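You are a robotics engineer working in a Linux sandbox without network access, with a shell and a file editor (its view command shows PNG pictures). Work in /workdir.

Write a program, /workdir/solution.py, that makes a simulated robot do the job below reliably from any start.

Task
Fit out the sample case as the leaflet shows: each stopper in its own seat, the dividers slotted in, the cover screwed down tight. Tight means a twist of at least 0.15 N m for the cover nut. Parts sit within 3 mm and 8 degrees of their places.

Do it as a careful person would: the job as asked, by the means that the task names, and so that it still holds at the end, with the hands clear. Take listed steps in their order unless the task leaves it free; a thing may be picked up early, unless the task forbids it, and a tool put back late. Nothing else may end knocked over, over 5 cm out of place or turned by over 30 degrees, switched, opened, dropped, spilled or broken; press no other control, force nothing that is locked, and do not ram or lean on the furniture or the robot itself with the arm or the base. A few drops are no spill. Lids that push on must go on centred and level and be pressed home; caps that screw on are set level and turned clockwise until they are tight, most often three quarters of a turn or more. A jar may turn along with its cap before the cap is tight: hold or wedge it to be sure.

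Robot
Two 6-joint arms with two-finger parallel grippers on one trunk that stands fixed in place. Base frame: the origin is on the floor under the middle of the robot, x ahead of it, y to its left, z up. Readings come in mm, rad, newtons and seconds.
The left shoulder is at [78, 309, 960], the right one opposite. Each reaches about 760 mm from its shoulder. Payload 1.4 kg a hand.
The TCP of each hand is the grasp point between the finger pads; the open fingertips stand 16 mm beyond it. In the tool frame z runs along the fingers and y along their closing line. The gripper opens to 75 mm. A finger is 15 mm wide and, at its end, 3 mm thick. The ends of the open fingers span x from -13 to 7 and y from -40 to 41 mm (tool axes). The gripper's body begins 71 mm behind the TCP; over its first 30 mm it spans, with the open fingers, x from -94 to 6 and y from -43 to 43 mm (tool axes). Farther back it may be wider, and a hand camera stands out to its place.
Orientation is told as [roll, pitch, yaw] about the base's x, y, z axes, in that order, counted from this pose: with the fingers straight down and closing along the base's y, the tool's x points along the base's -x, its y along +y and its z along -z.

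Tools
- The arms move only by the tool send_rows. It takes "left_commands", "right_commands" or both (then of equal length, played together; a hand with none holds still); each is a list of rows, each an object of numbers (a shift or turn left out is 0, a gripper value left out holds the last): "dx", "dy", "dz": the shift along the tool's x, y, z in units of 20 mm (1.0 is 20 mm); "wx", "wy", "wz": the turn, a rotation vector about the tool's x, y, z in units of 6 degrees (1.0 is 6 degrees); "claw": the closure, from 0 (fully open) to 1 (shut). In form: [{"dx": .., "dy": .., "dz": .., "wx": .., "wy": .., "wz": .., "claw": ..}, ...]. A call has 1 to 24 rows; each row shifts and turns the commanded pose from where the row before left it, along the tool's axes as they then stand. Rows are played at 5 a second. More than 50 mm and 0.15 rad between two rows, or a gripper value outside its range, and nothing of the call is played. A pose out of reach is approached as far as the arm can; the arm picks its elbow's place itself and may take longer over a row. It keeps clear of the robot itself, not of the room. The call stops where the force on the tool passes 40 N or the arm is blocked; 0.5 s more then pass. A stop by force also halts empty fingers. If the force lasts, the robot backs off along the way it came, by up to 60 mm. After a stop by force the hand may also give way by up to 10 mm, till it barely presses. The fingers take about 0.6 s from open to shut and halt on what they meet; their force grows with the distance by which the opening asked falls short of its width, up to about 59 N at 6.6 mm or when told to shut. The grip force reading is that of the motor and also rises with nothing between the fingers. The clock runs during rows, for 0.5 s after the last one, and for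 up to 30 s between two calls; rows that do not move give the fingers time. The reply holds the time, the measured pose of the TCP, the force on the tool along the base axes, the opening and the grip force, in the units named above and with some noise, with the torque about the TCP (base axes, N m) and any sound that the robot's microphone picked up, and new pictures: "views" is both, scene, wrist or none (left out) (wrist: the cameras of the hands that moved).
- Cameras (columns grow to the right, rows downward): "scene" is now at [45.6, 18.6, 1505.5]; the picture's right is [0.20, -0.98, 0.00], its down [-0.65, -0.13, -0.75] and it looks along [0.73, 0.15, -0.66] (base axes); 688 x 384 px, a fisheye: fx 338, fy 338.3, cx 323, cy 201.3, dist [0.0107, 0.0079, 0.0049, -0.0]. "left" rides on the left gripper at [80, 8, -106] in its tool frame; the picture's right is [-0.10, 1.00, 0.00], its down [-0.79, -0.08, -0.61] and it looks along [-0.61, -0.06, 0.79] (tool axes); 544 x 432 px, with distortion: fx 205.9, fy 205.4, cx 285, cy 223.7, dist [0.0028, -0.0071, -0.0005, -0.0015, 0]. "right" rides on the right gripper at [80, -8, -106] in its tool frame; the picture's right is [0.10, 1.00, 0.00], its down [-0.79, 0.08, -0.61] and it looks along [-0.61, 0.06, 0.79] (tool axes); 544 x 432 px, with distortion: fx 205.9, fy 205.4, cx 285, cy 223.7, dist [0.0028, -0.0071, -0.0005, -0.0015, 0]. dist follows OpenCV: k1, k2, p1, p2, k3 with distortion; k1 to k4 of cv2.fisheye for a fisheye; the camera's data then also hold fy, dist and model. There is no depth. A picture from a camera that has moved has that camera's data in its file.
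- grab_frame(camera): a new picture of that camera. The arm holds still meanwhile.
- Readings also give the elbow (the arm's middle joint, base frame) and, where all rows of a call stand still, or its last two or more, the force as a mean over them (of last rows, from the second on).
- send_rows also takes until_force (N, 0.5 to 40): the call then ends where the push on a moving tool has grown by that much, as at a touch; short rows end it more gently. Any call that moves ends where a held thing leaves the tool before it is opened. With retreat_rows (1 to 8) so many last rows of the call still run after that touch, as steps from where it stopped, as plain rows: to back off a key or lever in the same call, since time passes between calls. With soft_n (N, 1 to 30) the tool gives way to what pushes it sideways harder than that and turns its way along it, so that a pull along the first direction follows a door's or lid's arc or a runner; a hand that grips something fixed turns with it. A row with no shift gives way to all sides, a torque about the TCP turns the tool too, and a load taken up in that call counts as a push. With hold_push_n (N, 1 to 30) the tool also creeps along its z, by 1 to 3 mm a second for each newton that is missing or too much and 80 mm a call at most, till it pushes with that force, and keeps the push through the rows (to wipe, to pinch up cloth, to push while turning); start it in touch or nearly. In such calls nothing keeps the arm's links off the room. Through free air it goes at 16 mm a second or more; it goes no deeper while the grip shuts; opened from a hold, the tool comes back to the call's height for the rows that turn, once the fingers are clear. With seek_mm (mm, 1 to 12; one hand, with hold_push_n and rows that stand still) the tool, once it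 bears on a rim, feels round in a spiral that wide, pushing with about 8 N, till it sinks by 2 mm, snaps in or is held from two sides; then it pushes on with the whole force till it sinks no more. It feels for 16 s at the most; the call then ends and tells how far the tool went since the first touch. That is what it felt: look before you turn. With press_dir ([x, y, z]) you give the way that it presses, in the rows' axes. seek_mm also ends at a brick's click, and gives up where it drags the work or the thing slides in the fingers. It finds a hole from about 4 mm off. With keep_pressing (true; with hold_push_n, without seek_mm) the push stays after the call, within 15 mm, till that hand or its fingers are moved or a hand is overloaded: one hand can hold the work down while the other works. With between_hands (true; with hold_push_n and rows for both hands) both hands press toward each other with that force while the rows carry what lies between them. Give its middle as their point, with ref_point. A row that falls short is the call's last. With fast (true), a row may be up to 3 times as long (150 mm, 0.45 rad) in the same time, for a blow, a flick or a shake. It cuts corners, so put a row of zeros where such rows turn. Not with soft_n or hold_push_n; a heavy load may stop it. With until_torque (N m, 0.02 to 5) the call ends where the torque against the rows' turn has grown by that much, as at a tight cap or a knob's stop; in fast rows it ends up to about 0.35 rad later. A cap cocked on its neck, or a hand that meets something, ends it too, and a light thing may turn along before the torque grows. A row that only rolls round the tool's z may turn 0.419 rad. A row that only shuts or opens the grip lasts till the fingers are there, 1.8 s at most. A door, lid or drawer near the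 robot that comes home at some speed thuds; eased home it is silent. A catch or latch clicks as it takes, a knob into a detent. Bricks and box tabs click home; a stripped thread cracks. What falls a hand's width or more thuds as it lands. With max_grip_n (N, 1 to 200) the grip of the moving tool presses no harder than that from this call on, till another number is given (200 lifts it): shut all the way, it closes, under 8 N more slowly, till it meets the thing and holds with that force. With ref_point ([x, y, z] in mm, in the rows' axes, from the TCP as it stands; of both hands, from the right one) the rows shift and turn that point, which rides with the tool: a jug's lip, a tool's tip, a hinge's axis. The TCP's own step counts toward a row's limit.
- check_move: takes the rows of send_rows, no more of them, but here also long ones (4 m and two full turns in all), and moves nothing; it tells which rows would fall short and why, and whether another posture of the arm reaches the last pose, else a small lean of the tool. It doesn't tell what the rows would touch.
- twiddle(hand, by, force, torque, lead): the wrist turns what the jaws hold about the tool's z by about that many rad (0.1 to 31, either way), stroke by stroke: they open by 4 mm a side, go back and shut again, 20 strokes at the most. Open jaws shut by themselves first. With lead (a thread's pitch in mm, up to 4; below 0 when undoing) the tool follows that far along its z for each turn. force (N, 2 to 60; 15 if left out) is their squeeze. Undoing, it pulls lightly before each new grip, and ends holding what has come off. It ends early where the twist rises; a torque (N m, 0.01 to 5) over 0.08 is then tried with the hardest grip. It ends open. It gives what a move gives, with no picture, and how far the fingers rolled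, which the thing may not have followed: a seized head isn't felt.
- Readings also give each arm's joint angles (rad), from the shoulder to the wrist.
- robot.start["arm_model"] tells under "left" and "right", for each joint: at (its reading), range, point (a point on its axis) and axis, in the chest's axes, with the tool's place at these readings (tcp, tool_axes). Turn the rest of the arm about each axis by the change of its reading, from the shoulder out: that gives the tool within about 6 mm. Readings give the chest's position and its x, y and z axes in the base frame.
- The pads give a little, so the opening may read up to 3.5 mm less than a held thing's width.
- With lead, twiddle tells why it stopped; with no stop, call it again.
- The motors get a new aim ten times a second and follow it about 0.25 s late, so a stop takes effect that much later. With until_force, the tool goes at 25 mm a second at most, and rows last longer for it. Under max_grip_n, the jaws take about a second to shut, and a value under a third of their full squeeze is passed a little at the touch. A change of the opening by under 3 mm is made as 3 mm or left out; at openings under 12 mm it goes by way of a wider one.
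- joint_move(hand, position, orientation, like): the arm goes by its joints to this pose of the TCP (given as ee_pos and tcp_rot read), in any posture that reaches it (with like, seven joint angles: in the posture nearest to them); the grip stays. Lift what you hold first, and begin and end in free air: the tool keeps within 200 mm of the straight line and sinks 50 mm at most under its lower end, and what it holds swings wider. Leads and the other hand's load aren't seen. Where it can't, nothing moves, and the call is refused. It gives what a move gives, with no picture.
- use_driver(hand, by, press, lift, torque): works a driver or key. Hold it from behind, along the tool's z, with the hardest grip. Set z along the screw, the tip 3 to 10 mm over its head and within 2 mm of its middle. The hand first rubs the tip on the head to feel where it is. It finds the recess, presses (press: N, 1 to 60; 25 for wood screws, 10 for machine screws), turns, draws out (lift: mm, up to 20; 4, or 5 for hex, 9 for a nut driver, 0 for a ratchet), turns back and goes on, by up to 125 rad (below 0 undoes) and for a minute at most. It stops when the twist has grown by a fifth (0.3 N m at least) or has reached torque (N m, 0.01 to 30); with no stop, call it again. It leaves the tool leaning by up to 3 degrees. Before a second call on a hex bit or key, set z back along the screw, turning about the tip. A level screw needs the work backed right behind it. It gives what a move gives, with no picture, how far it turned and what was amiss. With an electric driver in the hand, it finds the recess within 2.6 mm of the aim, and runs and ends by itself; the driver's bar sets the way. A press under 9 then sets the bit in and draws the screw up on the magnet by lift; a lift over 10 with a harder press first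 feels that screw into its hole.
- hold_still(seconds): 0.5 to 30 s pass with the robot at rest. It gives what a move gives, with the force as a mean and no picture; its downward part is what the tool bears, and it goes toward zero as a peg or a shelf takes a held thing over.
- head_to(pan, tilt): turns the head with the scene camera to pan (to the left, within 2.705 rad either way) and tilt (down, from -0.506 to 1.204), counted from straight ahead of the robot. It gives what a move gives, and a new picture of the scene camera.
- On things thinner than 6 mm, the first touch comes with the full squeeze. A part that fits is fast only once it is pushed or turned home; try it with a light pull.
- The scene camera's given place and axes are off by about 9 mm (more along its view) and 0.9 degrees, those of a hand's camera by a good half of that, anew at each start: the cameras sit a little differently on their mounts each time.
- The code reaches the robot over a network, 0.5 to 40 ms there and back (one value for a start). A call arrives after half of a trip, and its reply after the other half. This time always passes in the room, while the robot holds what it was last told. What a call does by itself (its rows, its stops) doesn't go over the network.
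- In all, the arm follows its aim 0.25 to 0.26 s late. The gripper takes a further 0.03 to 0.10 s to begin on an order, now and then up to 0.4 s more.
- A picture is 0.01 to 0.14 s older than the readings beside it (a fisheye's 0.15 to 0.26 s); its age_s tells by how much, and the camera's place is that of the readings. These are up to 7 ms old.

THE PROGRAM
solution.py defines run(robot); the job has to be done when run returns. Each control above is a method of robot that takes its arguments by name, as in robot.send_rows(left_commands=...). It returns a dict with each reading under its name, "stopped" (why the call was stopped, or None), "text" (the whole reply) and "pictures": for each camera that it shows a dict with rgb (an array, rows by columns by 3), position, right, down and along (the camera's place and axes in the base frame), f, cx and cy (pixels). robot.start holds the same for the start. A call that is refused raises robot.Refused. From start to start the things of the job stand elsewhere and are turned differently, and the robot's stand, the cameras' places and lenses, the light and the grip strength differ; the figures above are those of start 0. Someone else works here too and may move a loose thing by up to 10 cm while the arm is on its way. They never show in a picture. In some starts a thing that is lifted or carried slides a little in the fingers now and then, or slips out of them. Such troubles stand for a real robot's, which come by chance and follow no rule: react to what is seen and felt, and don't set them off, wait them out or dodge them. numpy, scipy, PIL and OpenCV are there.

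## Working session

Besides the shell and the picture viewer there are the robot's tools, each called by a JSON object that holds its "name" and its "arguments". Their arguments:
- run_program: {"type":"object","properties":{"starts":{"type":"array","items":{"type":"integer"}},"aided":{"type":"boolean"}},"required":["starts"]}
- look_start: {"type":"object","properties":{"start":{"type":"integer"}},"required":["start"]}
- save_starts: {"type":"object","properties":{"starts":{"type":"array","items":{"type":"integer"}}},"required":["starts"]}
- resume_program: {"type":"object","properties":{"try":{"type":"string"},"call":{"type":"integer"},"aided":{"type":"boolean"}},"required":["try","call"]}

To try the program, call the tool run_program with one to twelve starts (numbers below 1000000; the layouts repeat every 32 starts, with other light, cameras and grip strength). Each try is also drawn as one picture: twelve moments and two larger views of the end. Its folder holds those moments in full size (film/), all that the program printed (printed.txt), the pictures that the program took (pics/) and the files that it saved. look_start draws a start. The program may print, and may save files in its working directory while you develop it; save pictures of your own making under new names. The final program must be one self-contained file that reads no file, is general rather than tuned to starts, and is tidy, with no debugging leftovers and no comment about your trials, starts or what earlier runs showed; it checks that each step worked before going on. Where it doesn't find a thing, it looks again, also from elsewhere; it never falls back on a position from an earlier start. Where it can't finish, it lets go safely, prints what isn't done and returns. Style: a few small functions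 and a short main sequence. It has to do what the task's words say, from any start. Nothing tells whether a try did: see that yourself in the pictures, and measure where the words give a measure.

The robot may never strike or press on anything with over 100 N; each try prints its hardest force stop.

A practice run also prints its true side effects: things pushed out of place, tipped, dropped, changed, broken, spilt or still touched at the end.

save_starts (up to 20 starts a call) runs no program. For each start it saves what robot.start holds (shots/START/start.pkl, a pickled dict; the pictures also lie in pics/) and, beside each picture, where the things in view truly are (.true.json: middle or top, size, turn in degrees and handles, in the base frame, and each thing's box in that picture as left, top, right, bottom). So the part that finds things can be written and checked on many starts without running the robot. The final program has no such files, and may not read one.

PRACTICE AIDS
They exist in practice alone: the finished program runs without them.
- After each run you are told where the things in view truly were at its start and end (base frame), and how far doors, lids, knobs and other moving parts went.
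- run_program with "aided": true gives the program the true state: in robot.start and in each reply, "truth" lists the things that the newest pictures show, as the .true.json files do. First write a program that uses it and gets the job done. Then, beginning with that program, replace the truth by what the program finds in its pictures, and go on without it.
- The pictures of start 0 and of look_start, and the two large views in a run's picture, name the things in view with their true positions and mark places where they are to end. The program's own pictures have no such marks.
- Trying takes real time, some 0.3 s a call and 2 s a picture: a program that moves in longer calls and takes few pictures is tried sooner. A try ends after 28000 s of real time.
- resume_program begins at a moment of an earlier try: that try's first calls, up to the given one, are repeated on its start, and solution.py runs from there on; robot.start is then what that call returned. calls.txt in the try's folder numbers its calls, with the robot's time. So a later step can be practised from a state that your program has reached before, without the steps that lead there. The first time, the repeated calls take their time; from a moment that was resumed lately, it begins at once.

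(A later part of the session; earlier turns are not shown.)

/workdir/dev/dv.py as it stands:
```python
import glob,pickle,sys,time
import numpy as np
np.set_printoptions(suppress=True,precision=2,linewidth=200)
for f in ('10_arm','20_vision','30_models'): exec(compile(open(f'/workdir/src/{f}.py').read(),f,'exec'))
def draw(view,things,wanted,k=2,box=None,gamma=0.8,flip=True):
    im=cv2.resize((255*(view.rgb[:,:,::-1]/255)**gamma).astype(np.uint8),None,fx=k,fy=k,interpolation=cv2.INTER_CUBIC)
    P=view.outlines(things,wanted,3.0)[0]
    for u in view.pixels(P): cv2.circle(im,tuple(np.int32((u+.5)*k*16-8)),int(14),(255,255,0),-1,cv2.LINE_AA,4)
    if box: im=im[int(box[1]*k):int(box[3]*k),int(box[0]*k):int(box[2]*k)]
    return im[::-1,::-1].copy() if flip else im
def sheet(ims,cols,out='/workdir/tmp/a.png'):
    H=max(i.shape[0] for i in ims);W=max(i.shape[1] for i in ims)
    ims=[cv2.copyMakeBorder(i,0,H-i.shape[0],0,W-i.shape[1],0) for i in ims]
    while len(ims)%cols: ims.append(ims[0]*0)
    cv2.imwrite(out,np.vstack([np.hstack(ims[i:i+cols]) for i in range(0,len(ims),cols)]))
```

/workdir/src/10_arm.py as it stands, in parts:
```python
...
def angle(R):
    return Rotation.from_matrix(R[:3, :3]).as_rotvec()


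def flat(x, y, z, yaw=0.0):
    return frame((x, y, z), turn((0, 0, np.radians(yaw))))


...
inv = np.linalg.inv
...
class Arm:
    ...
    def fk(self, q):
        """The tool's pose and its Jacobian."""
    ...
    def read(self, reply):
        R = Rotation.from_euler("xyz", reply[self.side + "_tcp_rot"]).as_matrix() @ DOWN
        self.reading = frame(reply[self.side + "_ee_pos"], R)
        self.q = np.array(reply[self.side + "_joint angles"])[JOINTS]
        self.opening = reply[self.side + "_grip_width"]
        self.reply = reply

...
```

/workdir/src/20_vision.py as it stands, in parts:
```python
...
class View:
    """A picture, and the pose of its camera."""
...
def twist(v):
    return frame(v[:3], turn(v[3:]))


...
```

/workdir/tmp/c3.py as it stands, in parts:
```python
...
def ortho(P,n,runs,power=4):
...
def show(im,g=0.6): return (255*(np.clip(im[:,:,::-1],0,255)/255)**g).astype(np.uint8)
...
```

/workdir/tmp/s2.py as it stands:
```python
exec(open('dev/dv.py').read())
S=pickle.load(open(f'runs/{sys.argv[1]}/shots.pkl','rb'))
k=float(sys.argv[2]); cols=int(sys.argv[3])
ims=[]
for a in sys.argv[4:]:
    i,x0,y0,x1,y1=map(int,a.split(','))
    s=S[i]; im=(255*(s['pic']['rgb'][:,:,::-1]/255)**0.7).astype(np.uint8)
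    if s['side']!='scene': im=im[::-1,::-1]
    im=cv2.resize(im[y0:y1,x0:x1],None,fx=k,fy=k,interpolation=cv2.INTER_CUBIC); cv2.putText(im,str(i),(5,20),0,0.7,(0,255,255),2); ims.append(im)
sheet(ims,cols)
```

View /workdir/tmp/a.png

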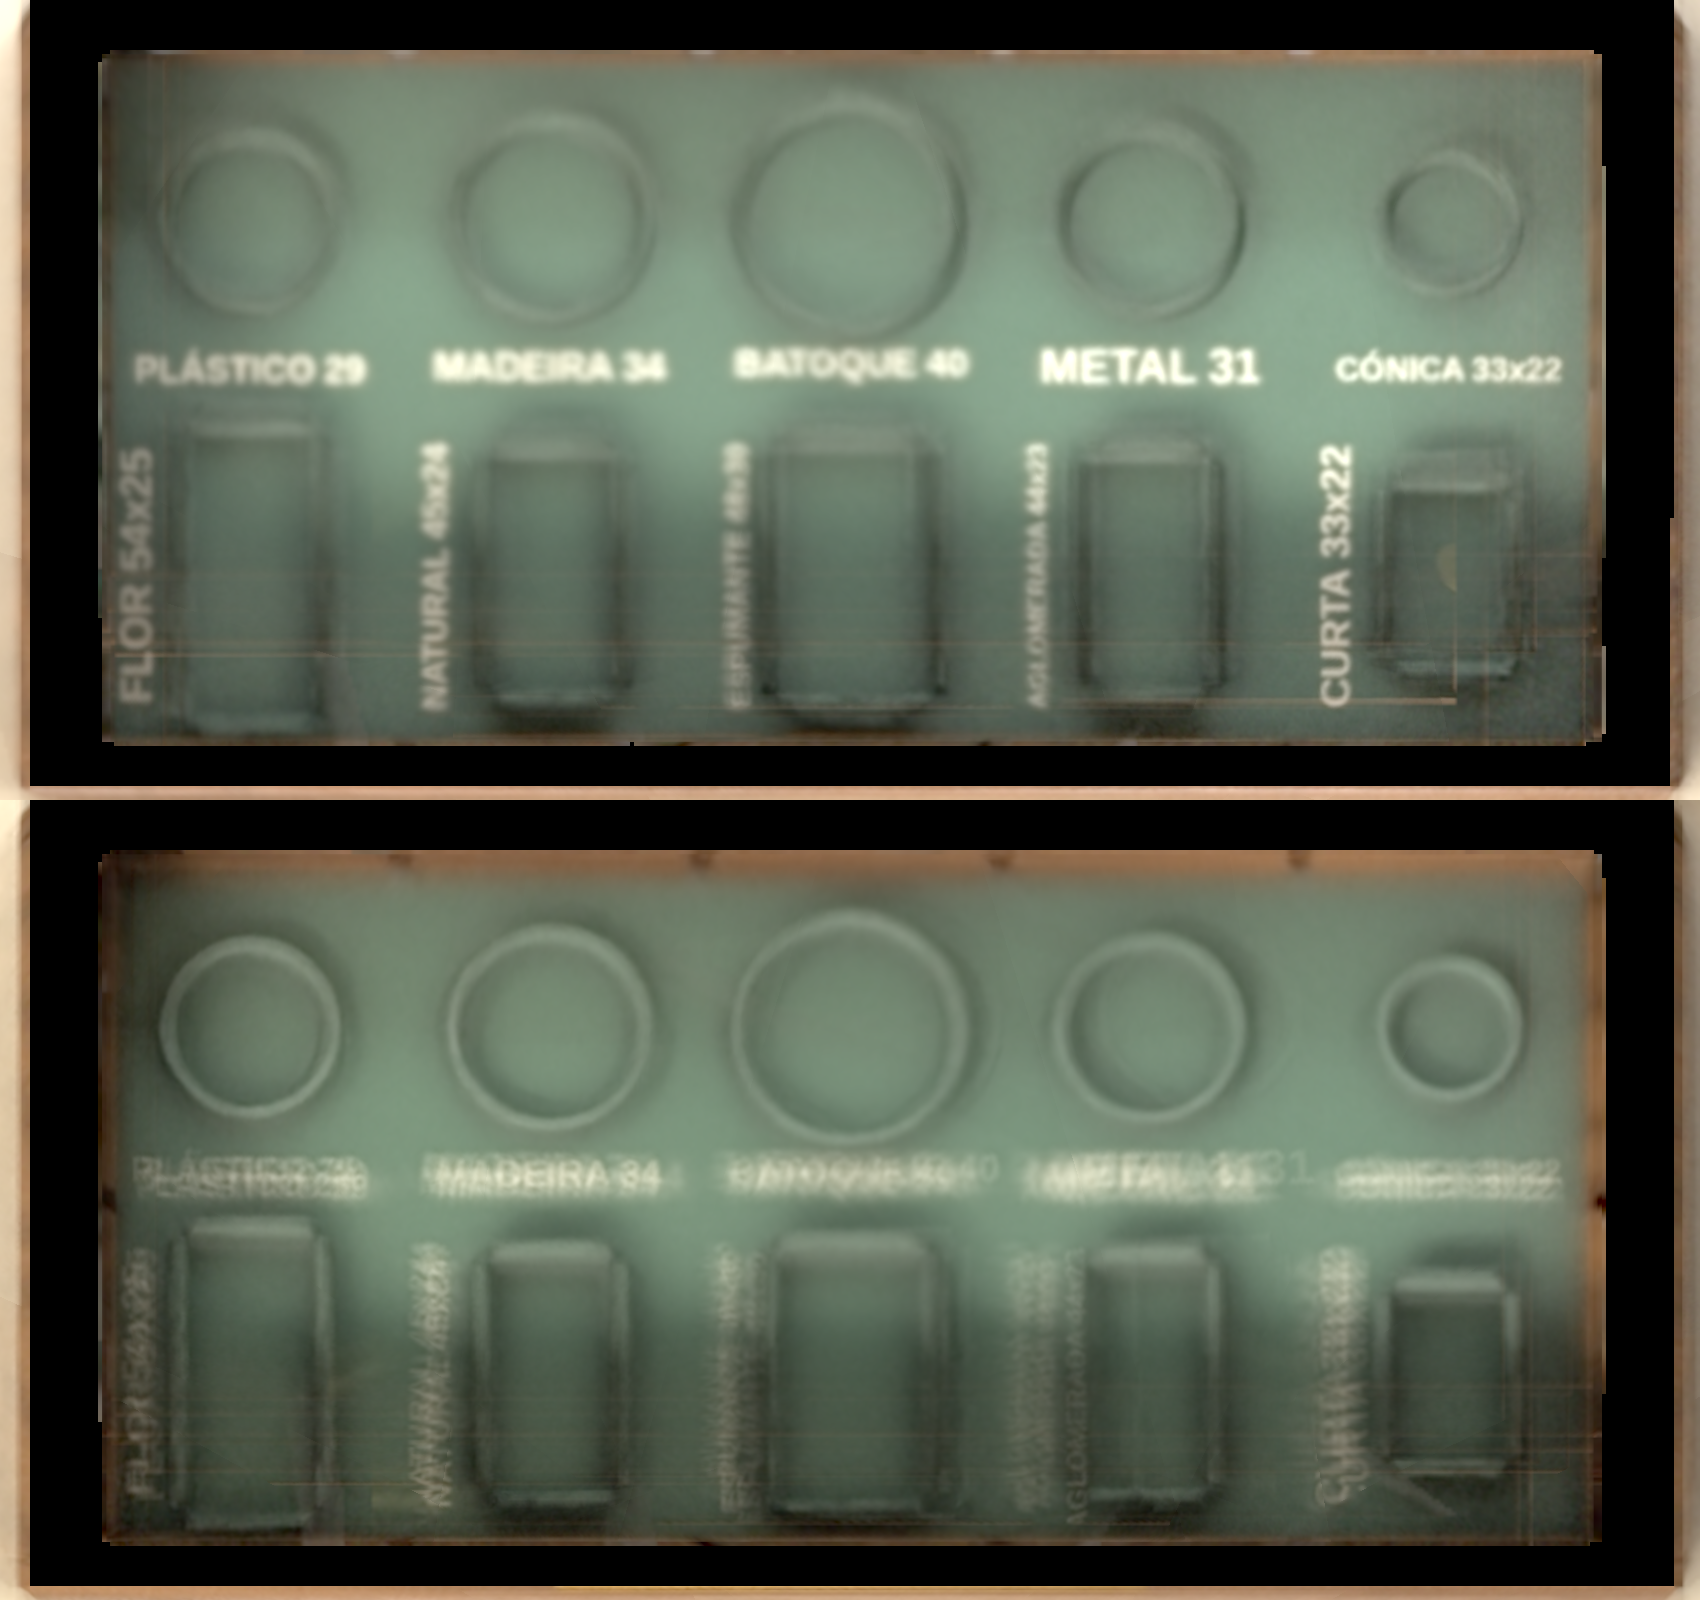

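```bash
cd /workdir; cat > tmp/c4.py <<'E'
__name__='x'
exec(open('tmp/c3.py').read())
k=7; R=['010_start0','010_start4']
X,Y=np.meshgrid(np.arange(60,-68,-1/k),np.arange(-95,-147,-1/k),indexing='ij')
row1=np.hstack([show(ortho(np.stack([X,Y,0*X+z],-1),[0,0,1],R,3)*2.2,0.9) for z in (11,12.5,14,15.5,17)])
k=14
ims=[]
X,Y=np.meshgrid(np.arange(80,62,-1/k),np.arange(-75,-170,-1/k),indexing='ij'); ims.append(show(ortho(np.stack([X,Y,0*X+45.4],-1),[0,0,1],R,6)*1.5,0.9))
X,Y=np.meshgrid(np.arange(-62,-80,-1/k),np.arange(-75,-170,-1/k),indexing='ij'); ims.append(show(ortho(np.stack([X,Y,0*X+45.4],-1),[0,0,1],R,6)*1.5,0.9))
Y,X=np.meshgrid(np.arange(-144,-168,-1/k),np.arange(-20,75,1/k),indexing='ij'); ims.append(show(ortho(np.stack([X,Y,0*X+45.4],-1),[0,0,1],R,6)*1.5,0.9))
col=np.vstack(ims)
Z,Y=np.meshgrid(np.arange(50,4,-1/k),np.arange(-75,-105,-1/k),indexing='ij'); w=show(ortho(np.stack([0*Z+67.9,Y,Z],-1),[-1,0,0],R,6)*1.8,0.9)
out=np.zeros((row1.shape[0]+col.shape[0],row1.shape[1],3),np.uint8); out[:row1.shape[0]]=row1; out[row1.shape[0]:,:col.shape[1]]=col; out[row1.shape[0]:row1.shape[0]+w.shape[0],-w.shape[1]:]=w
cv2.imwrite('tmp/a.png',out)
E
time python3 tmp/c4.py
```

```text
real	0m30.996s
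user	0m58.759s
sys	0m0.882s
```

View /workdir/tmp/a.png

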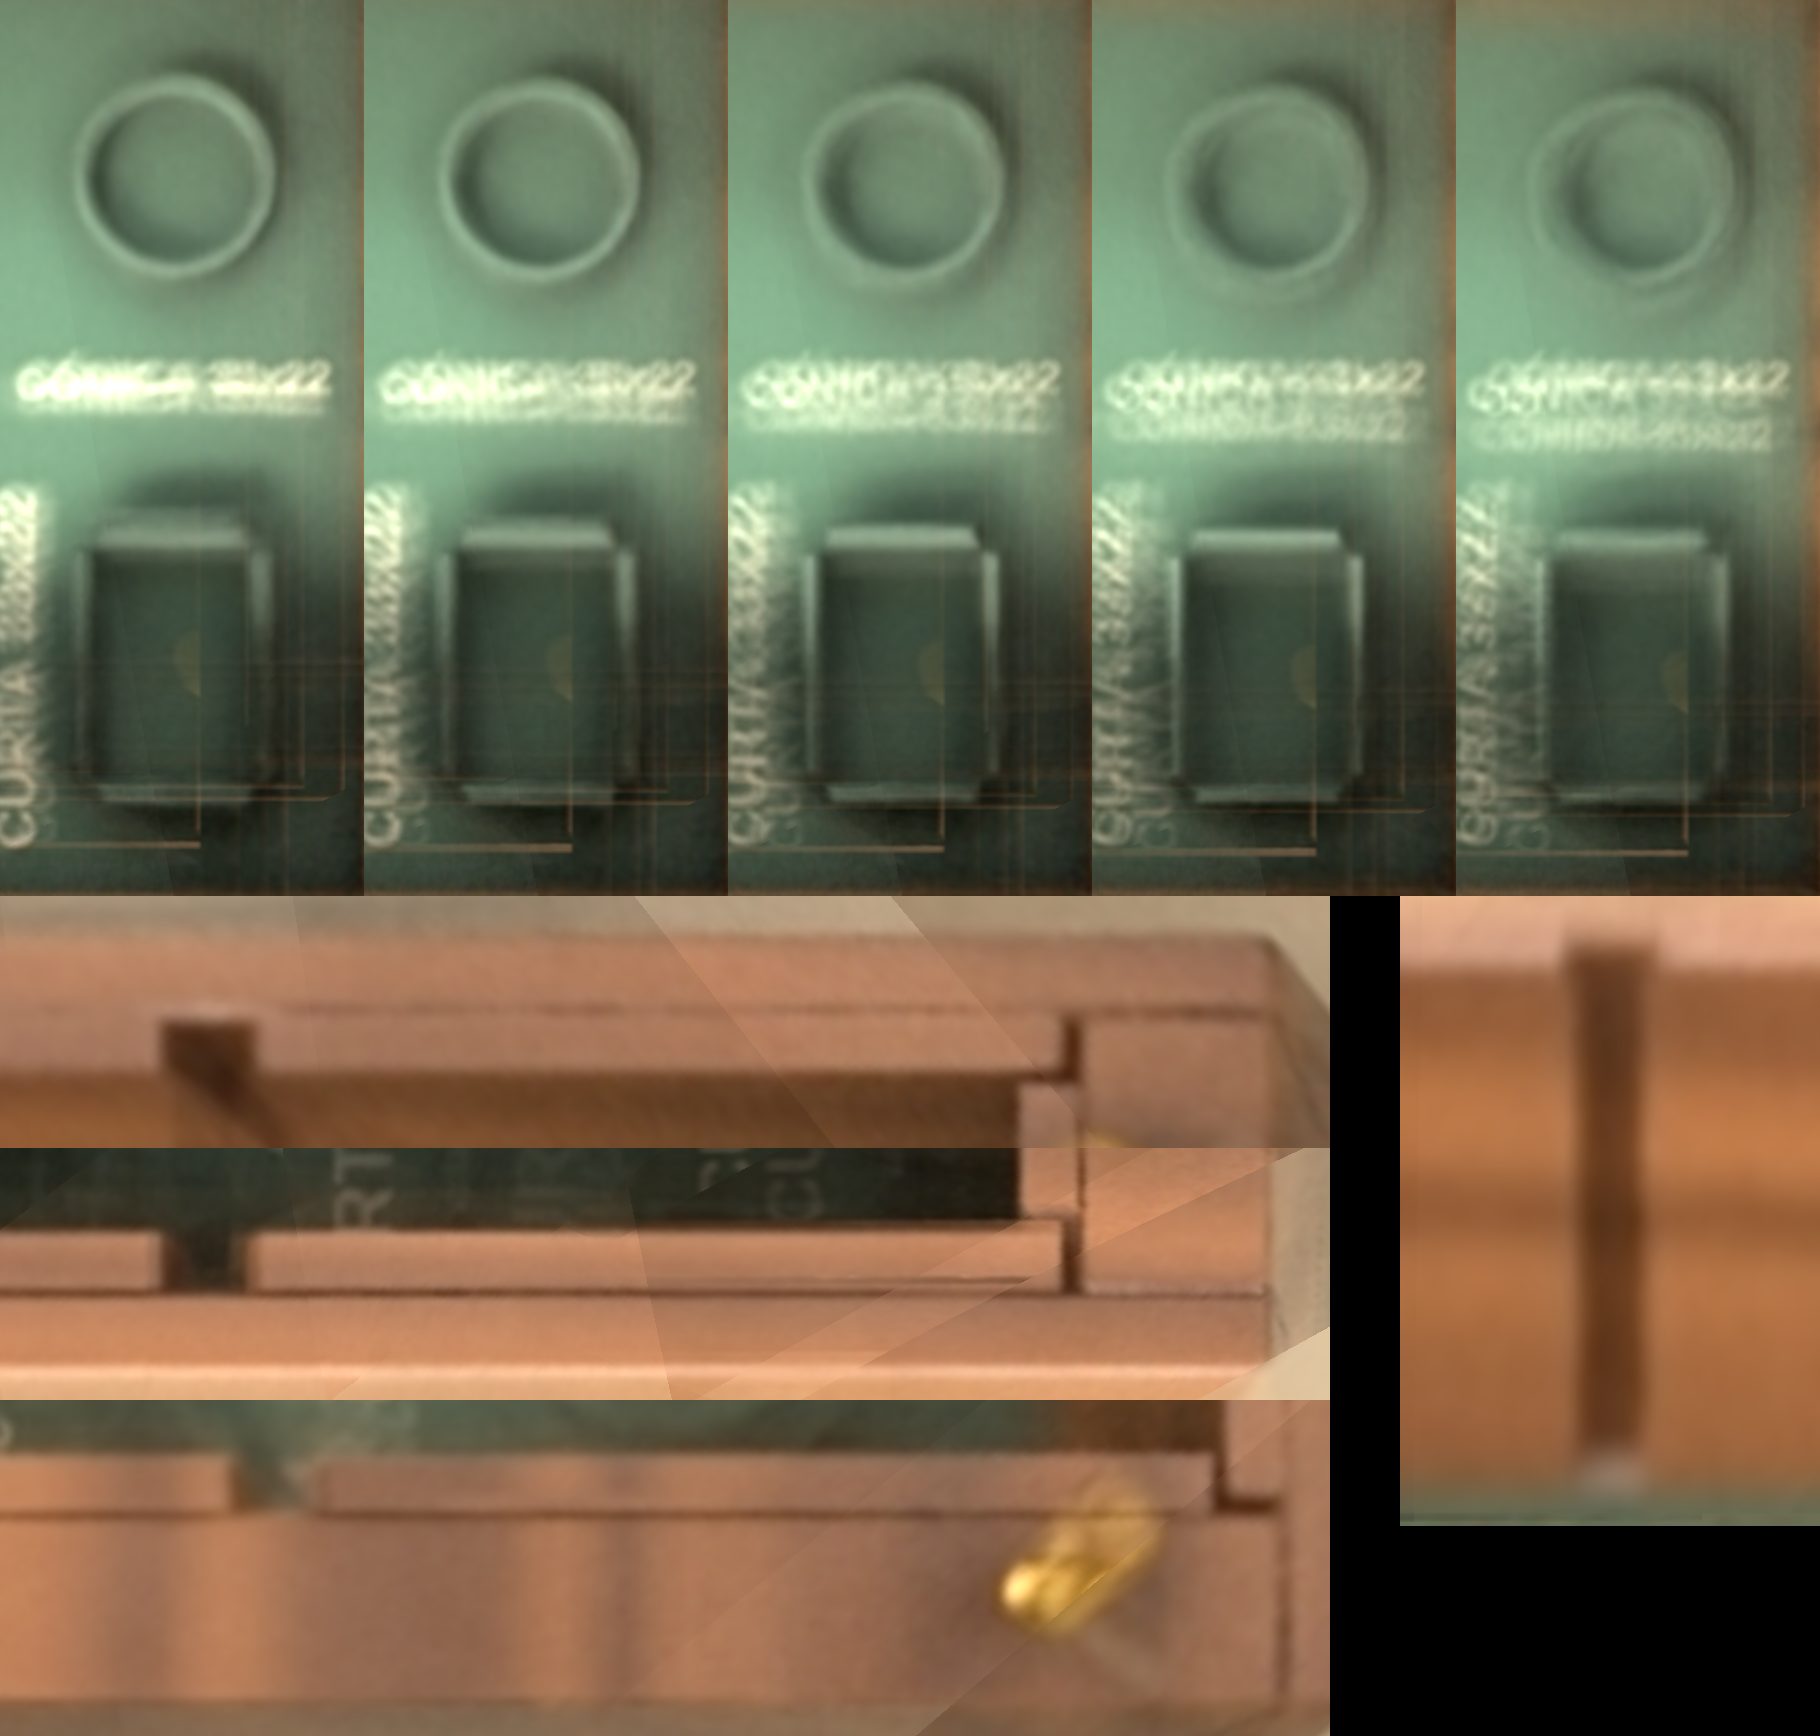

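```bash
cd /workdir
cat > tmp/k1.py <<'E'
exec(open('dev/ba.py').read())
from scipy.optimize import least_squares
C=pickle.load(open('tmp/casecams.pkl','rb')); SS={r:pickle.load(open(f'runs/{r}/shots.pkl','rb')) for r in ('010_start0','010_start4')}
class Rb: pass
for run in SS:
    rb=Rb(); rb.start=pickle.load(open(f'shots/{run.split("start")[1]}/start.pkl','rb'))
    for side in ('right','left'):
        arm=Arm(rb,side); D=[]
        for r,i,cam,cp in C:
            s=SS[r][i]
            if r==run and s['side']==side: D.append((s['q'],s['T'],View(s['pic']).pose,cam))
        mounts=np.array([np.r_[(inv(T)@c0)[:3,3],np.degrees(angle(inv(T)@c0))] for q,T,c0,c in D]); print(run,side,'given mount',mounts.mean(0),mounts.std(0))
        M=inv(D[0][1])@D[0][2]
        def res(x,pr=True):
            out=[]
            for q,T,c0,c in D:
                P=arm.fk(q+x[:6]/1000)[0]@inv(arm.fk(q)[0])@T@twist(x[6:12]*[1,1,1,.001,.001,.001])
                Pt=flat(582,0,0)@flat(x[12],x[13],0,x[14]*0.057)@flat(-582,0,0)@c@inv(M)
                out.append(np.r_[Pt[:3,3]-P[:3,3],angle(Pt@inv(P))*200])
            return np.r_[np.ravel(out),x*0.5/np.r_[[20]*6,[6]*3,[20]*3,0.5,0.5,6]] if pr else np.array(out)
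        x=least_squares(res,np.zeros(15),loss='soft_l1').x; r=res(x,False)
        print(x.round(1)); print('rms',r[:,:3].std(0),np.degrees(r[:,3:].std(0)/200)); print(np.abs(r[:,:3]).max(0))
E
time python3 tmp/k1.py
```

```text
010_start0 right given mount [  78.22   -7.18 -104.71  -30.54  -27.69   81.12] [0.17 0.19 0.13 0.06 0.05 0.04]
[  7.9   2.1  10.5 -19.3  19.5 -10.4  -2.3   3.6   4.3   5.7 -10.5 -11.9   0.5   0.3  -1.3]
rms [0.55 1.21 1.01] [0.12 0.26 0.16]
[1.1  2.17 2.21]
010_start0 left given mount [  80.09    7.99 -106.18  -28.41  -31.36   91.74] [0.19 0.16 0.15 0.05 0.05 0.04]
[ 17.8  33.1 -50.3  46.7  63.5 -23.6  -5.6   3.9   2.5  -6.9  -5.2  22.3  -1.4   0.7 -15.1]
rms [0.82 1.13 3.41] [0.42 1.37 0.18]
[ 2.29  2.2  13.74]
010_start4 right given mount [  78.23   -7.19 -104.62  -30.62  -27.74   81.02] [0.17 0.23 0.17 0.07 0.05 0.04]
[-13.5  11.9 -11.   24.3 -18.9  -3.2   9.4  -1.4  -2.5   3.6  -1.5  -4.1  -0.1   0.   -3.3]
rms [0.78 1.16 0.92] [0.11 0.17 0.17]
[1.4  2.47 2.05]
010_start4 left given mount [  80.11    8.04 -106.17  -28.51  -31.34   91.73] [0.16 0.18 0.09 0.06 0.08 0.05]
[-11.3  12.6  -0.6   3.9 -11.4  30.6  -1.6   1.9  -7.1   0.    0.3 -29.5   0.2  -0.2   2.7]
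rms [0.57 1.17 0.86] [0.17 0.22 0.16]
[1.27 2.02 2.11]
real	0m5.592s
user	0m5.454s
sys	0m0.248s
```

```bash
cd /workdir; cat >> tmp/k1.py <<'E'
        qs=np.array([d[0] for d in D]); 
        for k,(q,T,c0,c) in enumerate(D):
            J=arm.fk(q)[1]; e=np.linalg.solve(J,r[k]*[1,1,1,.005,.005,.005])*1000
            print(k,r[k,:3].round(1),np.degrees(r[k,3:]/200).round(1),e.round(0),np.sign(qs[k]-qs[k-1]).astype(int),q.round(1))
E
python3 tmp/k1.py | head -62
```

```text
010_start0 right given mount [  78.22   -7.18 -104.71  -30.54  -27.69   81.12] [0.17 0.19 0.13 0.06 0.05 0.04]
[  7.9   2.1  10.5 -19.3  19.5 -10.4  -2.3   3.6   4.3   5.7 -10.5 -11.9   0.5   0.3  -1.3]
rms [0.55 1.21 1.01] [0.12 0.26 0.16]
[1.1  2.17 2.21]
0 [-0.7  1.9 -0.2] [ 0.2 -0.1  0.2] [ 3. -3.  6. -5. -3.  1.] [ 1 -1 -1  1  1  1] [ 0.3  0.7  1.2  0.8  1.6 -0. ]
1 [ 0.4 -1.2 -0.4] [ 0.   0.1 -0. ] [-3.  1. -1.  1. -2. -2.] [ 1  1 -1 -1  1  1] [0.4 0.9 1.2 0.6 1.6 0. ]
2 [-0.1 -0.1 -0.4] [-0.1  0.1  0.1] [ 0.  3. -6.  5.  0. -2.] [ 1  1 -1  1 -1  0] [0.5 1.  0.9 0.6 1.6 0. ]
3 [ 0.2 -1.3 -0.3] [-0.  -0.2 -0.2] [ -2.  -4.  11. -10.   2.   0.] [-1 -1  1 -1  1  0] [0.3 1.  1.1 0.5 1.6 0. ]
4 [-0.2  0.4 -0.7] [-0.1  0.   0.2] [ 1.  2. -1. -0. -0. -3.] [ 1 -1  1  1  1  1] [0.5 0.9 1.2 0.6 1.8 0.4]
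5 [-1.   2.2 -0.5] [ 0.  -0.1  0.2] [ 5. -3.  7. -7.  1.  1.] [-1  1 -1  1 -1 -1] [ 0.4  0.9  1.1  0.9  1.6 -1.5]
6 [ 0.2 -1.  -0.8] [-0.   0.  -0.2] [-1.  2. -0. -1.  1.  2.] [ 1 -1  1 -1  1 -1] [ 0.4  0.8  1.3  0.6  1.6 -1.7]
7 [0.1 0.3 0.6] [-0.1 -0.1 -0. ] [ 1. -1. -0. -0.  3.  1.] [ 1  1 -1  1 -1 -1] [ 0.6  0.9  1.2  0.7  1.6 -1.7]
8 [-0.1 -0.1 -2.2] [-0.1 -0.8 -0.1] [  3. -10.  32. -32.  11.  -0.] [ 1  1 -1  1 -1  1] [ 0.6  1.   1.   0.7  1.6 -1. ]
9 [-0.8  0.6  0.3] [-0.2 -0.2  0.2] [ 3. -3.  5. -2.  4. -3.] [-1  1 -1 -1 -1  1] [0.5 1.  0.9 0.7 1.5 1. ]
10 [-1.1  2.2  1.3] [-0.1  0.4  0.2] [  4.   5. -17.  20.  -0.   1.] [-1 -1  1 -1  1  1] [0.4 0.9 1.2 0.6 1.5 1.7]
11 [ 0.4 -1.3  0.5] [-0.  -0.1 -0.2] [-2. -2.  2. -1.  1.  1.] [-1  1 -1  1  1  0] [0.2 0.9 1.2 0.7 1.5 1.7]
12 [ 0.6 -0.7  1. ] [ 0.2 -0.3 -0.2] [-3. -6.  9. -8. -2.  2.] [ 1  1 -1  1  1 -1] [0.3 0.9 1.1 0.9 1.6 0.8]
13 [ 0.8 -1.4 -0.9] [ 0.1 -0.1 -0.2] [-4.  0.  4. -5. -1. -0.] [ 1 -1  1 -1  1 -1] [0.4 0.8 1.2 0.8 1.6 0. ]
14 [ 0.2 -0.4  1. ] [-0.   0.1 -0.1] [-1.  0. -6.  7.  1.  1.] [-1 -1  1 -1 -1 -1] [ 0.2  0.7  1.5  0.6  1.2 -0.8]
15 [0.1 1.5 2.1] [0.1 0.2 0.1] [  2.   2. -12.  13.  -2.   2.] [-1  1 -1  1 -1 -1] [ 0.1  0.8  1.3  0.7  1.  -1. ]
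010_start0 left given mount [  80.09    7.99 -106.18  -28.41  -31.36   91.74] [0.19 0.16 0.15 0.05 0.05 0.04]
[ 17.8  33.1 -50.3  46.7  63.5 -23.6  -5.6   3.9   2.5  -6.9  -5.2  22.3  -1.4   0.7 -15.1]
rms [0.82 1.13 3.41] [0.42 1.37 0.18]
[ 2.29  2.2  13.74]
0 [-1.1 -2.  -0.6] [-0.2 -0.  -0.2] [ 3. -3.  8. -6. -3.  2.] [ 1 -1 -1  1  1  1] [ 0.3  0.7  1.2  0.8  1.6 -0. ]
1 [-0.3  0.3 -0.6] [-0.1  0.1 -0. ] [-1. -1.  4. -2. -2. -0.] [ 1  1 -1 -1  1  1] [0.4 0.9 1.2 0.6 1.6 0. ]
2 [ 0.2 -0.5  0.4] [ 0.  -0.1 -0.3] [ 1.  0. -1. -1. -1. -4.] [ 1  1 -1  1 -1 -1] [0.5 1.  0.9 0.6 1.6 0. ]
3 [ 0.4  0.8 -0.3] [-0.   0.2  0.2] [-2.  4. -7.  6.  0.  2.] [-1 -1  1 -1  1 -1] [ 0.3  1.   1.1  0.5  1.6 -0. ]
4 [-1.3 -0.8 -1.2] [ 0.1 -0.1 -0.3] [  3.  -4.  12. -11.   2.  -3.] [ 1 -1  1  1  1  1] [0.5 0.9 1.2 0.6 1.8 0.4]
5 [ 0.3 -1.8  1. ] [-0.1 -0.3 -0.1] [ 3. -3.  3. -6.  1.  2.] [-1  1 -1  1 -1 -1] [ 0.4  0.9  1.1  0.9  1.6 -1.5]
6 [-0.   0.9 -1.1] [0.2 0.1 0.1] [-1.  2.  1. -1.  2. -1.] [ 1 -1  1 -1  1 -1] [ 0.4  0.9  1.3  0.6  1.6 -1.7]
7 [-0.5 -0.4  0.2] [ 0.2 -0.1 -0.2] [ 2. -2.  3. -2.  3. -2.] [ 1  1 -1  1  0  0] [ 0.6  0.9  1.2  0.6  1.6 -1.7]
8 [2.3 1.8 0.5] [ 0.4 -0.  -0. ] [ -3.   9. -18.  14.   4.  -6.] [ 1  1 -1  1 -1  1] [ 0.6  1.   1.   0.7  1.6 -1. ]
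9 [0.7 1.3 0.1] [ 0.4 -0.1 -0.1] [-1.  1. -4.  4.  4. -5.] [-1  1 -1 -1 -1  1] [0.5 1.  1.  0.7 1.5 1. ]
10 [ 0.3 -2.2 13.7] [-1.5  5.6 -0. ] [ -15.   56. -179.  204.  -62.    8.] [-1 -1  1 -1  1  1] [0.4 0.9 1.2 0.6 1.5 1.7]
11 [-0.3  0.3 -0.8] [ 0.1 -0.   0.3] [ 1. -2.  6. -4.  4.  5.] [-1  1 -1  1  1 -1] [0.2 0.9 1.2 0.7 1.5 1.7]
12 [1.  0.6 0.5] [ 0.  -0.2  0.3] [-1. -1.  0. -3.  3.  3.] [ 1  1 -1  1  1 -1] [0.3 0.9 1.1 0.9 1.6 0.8]
13 [-0.1 -0.2 -0.6] [ 0.1 -0.1 -0.1] [ 1. -1.  4. -4.  1. -1.] [ 1 -1  1 -1  1 -1] [ 0.4  0.9  1.2  0.9  1.6 -0. ]
14 [-0.3  0.2  0.1] [-0.1  0.4  0.2] [-1.  3. -7.  9. -2.  3.] [-1 -1  1 -1 -1 -1] [ 0.2  0.7  1.5  0.6  1.2 -0.8]
15 [ 0.7 -0.7  1. ] [-0.2  0.2  0.2] [  1.   3. -10.   7.  -2.   6.] [-1  1 -1  1 -1 -1] [ 0.1  0.8  1.3  0.7  1.  -1. ]
010_start4 right given mount [  78.23   -7.19 -104.62  -30.62  -27.74   81.02] [0.17 0.23 0.17 0.07 0.05 0.04]
[-13.5  11.9 -11.   24.3 -18.9  -3.2   9.4  -1.4  -2.5   3.6  -1.5  -4.1  -0.1   0.   -3.3]
rms [0.78 1.16 0.92] [0.11 0.17 0.17]
[1.4  2.47 2.05]
0 [-1.   2.5  0.9] [ 0.1 -0.2  0.1] [ 5. -6.  7. -6.  1.  4.] [ 1 -1 -1  1  1  1] [ 0.3  0.6  1.3  0.7  1.6 -0. ]
1 [-0.4 -1.   0.4] [-0.   0.  -0.1] [-1. -3.  4.  0.  0.  0.] [ 1  1 -1 -1  0  1] [0.4 0.8 1.3 0.5 1.6 0. ]
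2 [-1.   1.5  0.4] [-0.2  0.   0.1] [ 4.  1. -4.  5.  3.  1.] [ 1  1 -1  1  0  1] [0.5 0.9 1.1 0.6 1.6 0. ]
3 [ 0.7 -0.5 -1. ] [-0.   0.3 -0.2] [ -1.   8. -12.   9.  -0.   2.] [-1 -1  1 -1  1 -1] [0.3 0.9 1.2 0.4 1.6 0. ]
4 [-0.7  0.7 -0.9] [-0.1  0.2  0.2] [ 2.  3. -2.  2. -1. -1.] [ 1 -1  1  1  1  1] [0.5 0.8 1.3 0.5 1.8 0.4]
5 [-0.   2.  -0.6] [0.1 0.1 0.1] [ 3.  4. -6.  2. -2.  1.] [-1 -1 -1  1 -1 -1] [ 0.4  0.8  1.3  0.8  1.6 -1.5]
6 [ 0.6 -1.2 -0.6] [ 0.1  0.1 -0.2] [-3.  2. -3.  2. -2.  2.] [ 1 -1  1 -1  1 -1] [ 0.5  0.8  1.4  0.6  1.6 -1.7]
7 [0.1 0.1 0.1] [ 0.  -0.2 -0. ] [ 1. -2.  5. -7.  2.  1.] [ 1  1 -1  1 -1 -1] [ 0.6  0.8  1.4  0.6  1.6 -1.7]
8 [ 1.1 -2.1 -0.2] [-0.1 -0.3 -0. ] [ -3.  -5.  11. -10.   4.  -4.] [ 1  1 -1  1 -1  1] [ 0.7  0.9  1.1  0.7  1.6 -1. ]
9 [-1.4  0.  -0.2] [-0.3  0.   0.2] [ 2. -2.  2.  3.  3. -3.] [-1  1 -1 -1 -1  1] [0.5 0.9 1.1 0.6 1.5 1. ]
10 [-0.3 -0.4 -1.1] [-0.1 -0.2  0.1] [ 0. -2.  8. -9.  2. -3.] [-1 -1  1 -1  0  1] [0.4 0.8 1.4 0.6 1.5 1.7]
11 [ 0.2 -0.3  0.3] [ 0.1 -0.1 -0.2] [-1. -2.  4. -4. -0.  2.] [-1 -1 -1  1  1 -1] [0.2 0.8 1.3 0.6 1.5 1.7]
12 [ 1.2 -0.1  1.5] [ 0.  -0.2 -0.4] [-1. -1. -5.  3.  2.  6.] [ 1  1 -1  1  1 -1] [0.3 0.8 1.2 0.9 1.6 0.8]
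13 [ 0.7 -0.8 -1. ] [ 0.  -0.1 -0.1] [-2.  0.  4. -7.  1.  0.] [ 1 -1  1 -1  1 -1] [0.4 0.8 1.3 0.8 1.6 0. ]
14 [-0.5  0.3  1. ] [0.  0.1 0.2] [ 1. -1. -2.  6. -1. -2.] [-1 -1  1 -1 -1 -1] [ 0.2  0.7  1.6  0.5  1.2 -0.8]
15 [0.7 0.7 2.1] [ 0.1  0.  -0. ] [ 1.  0. -9.  8. -1.  2.] [-1  1 -1  1 -1 -1] [ 0.1  0.7  1.4  0.6  1.  -1. ]
010_start4 left given mount [  80.11    8.04 -106.17  -28.51  -31.34   91.73] [0.16 0.18 0.09 0.06 0.08 0.05]
[-11.3  12.6  -0.6   3.9 -11.4  30.6  -1.6   1.9  -7.1   0.    0.3 -29.5   0.2  -0.2   2.7]
```

```bash
cd /workdir; python3 tmp/s2.py 010_start4 3.6 1 1,80,60,500,260 4,80,60,500,260 5,80,60,500,260
```

```text
(no output)
```

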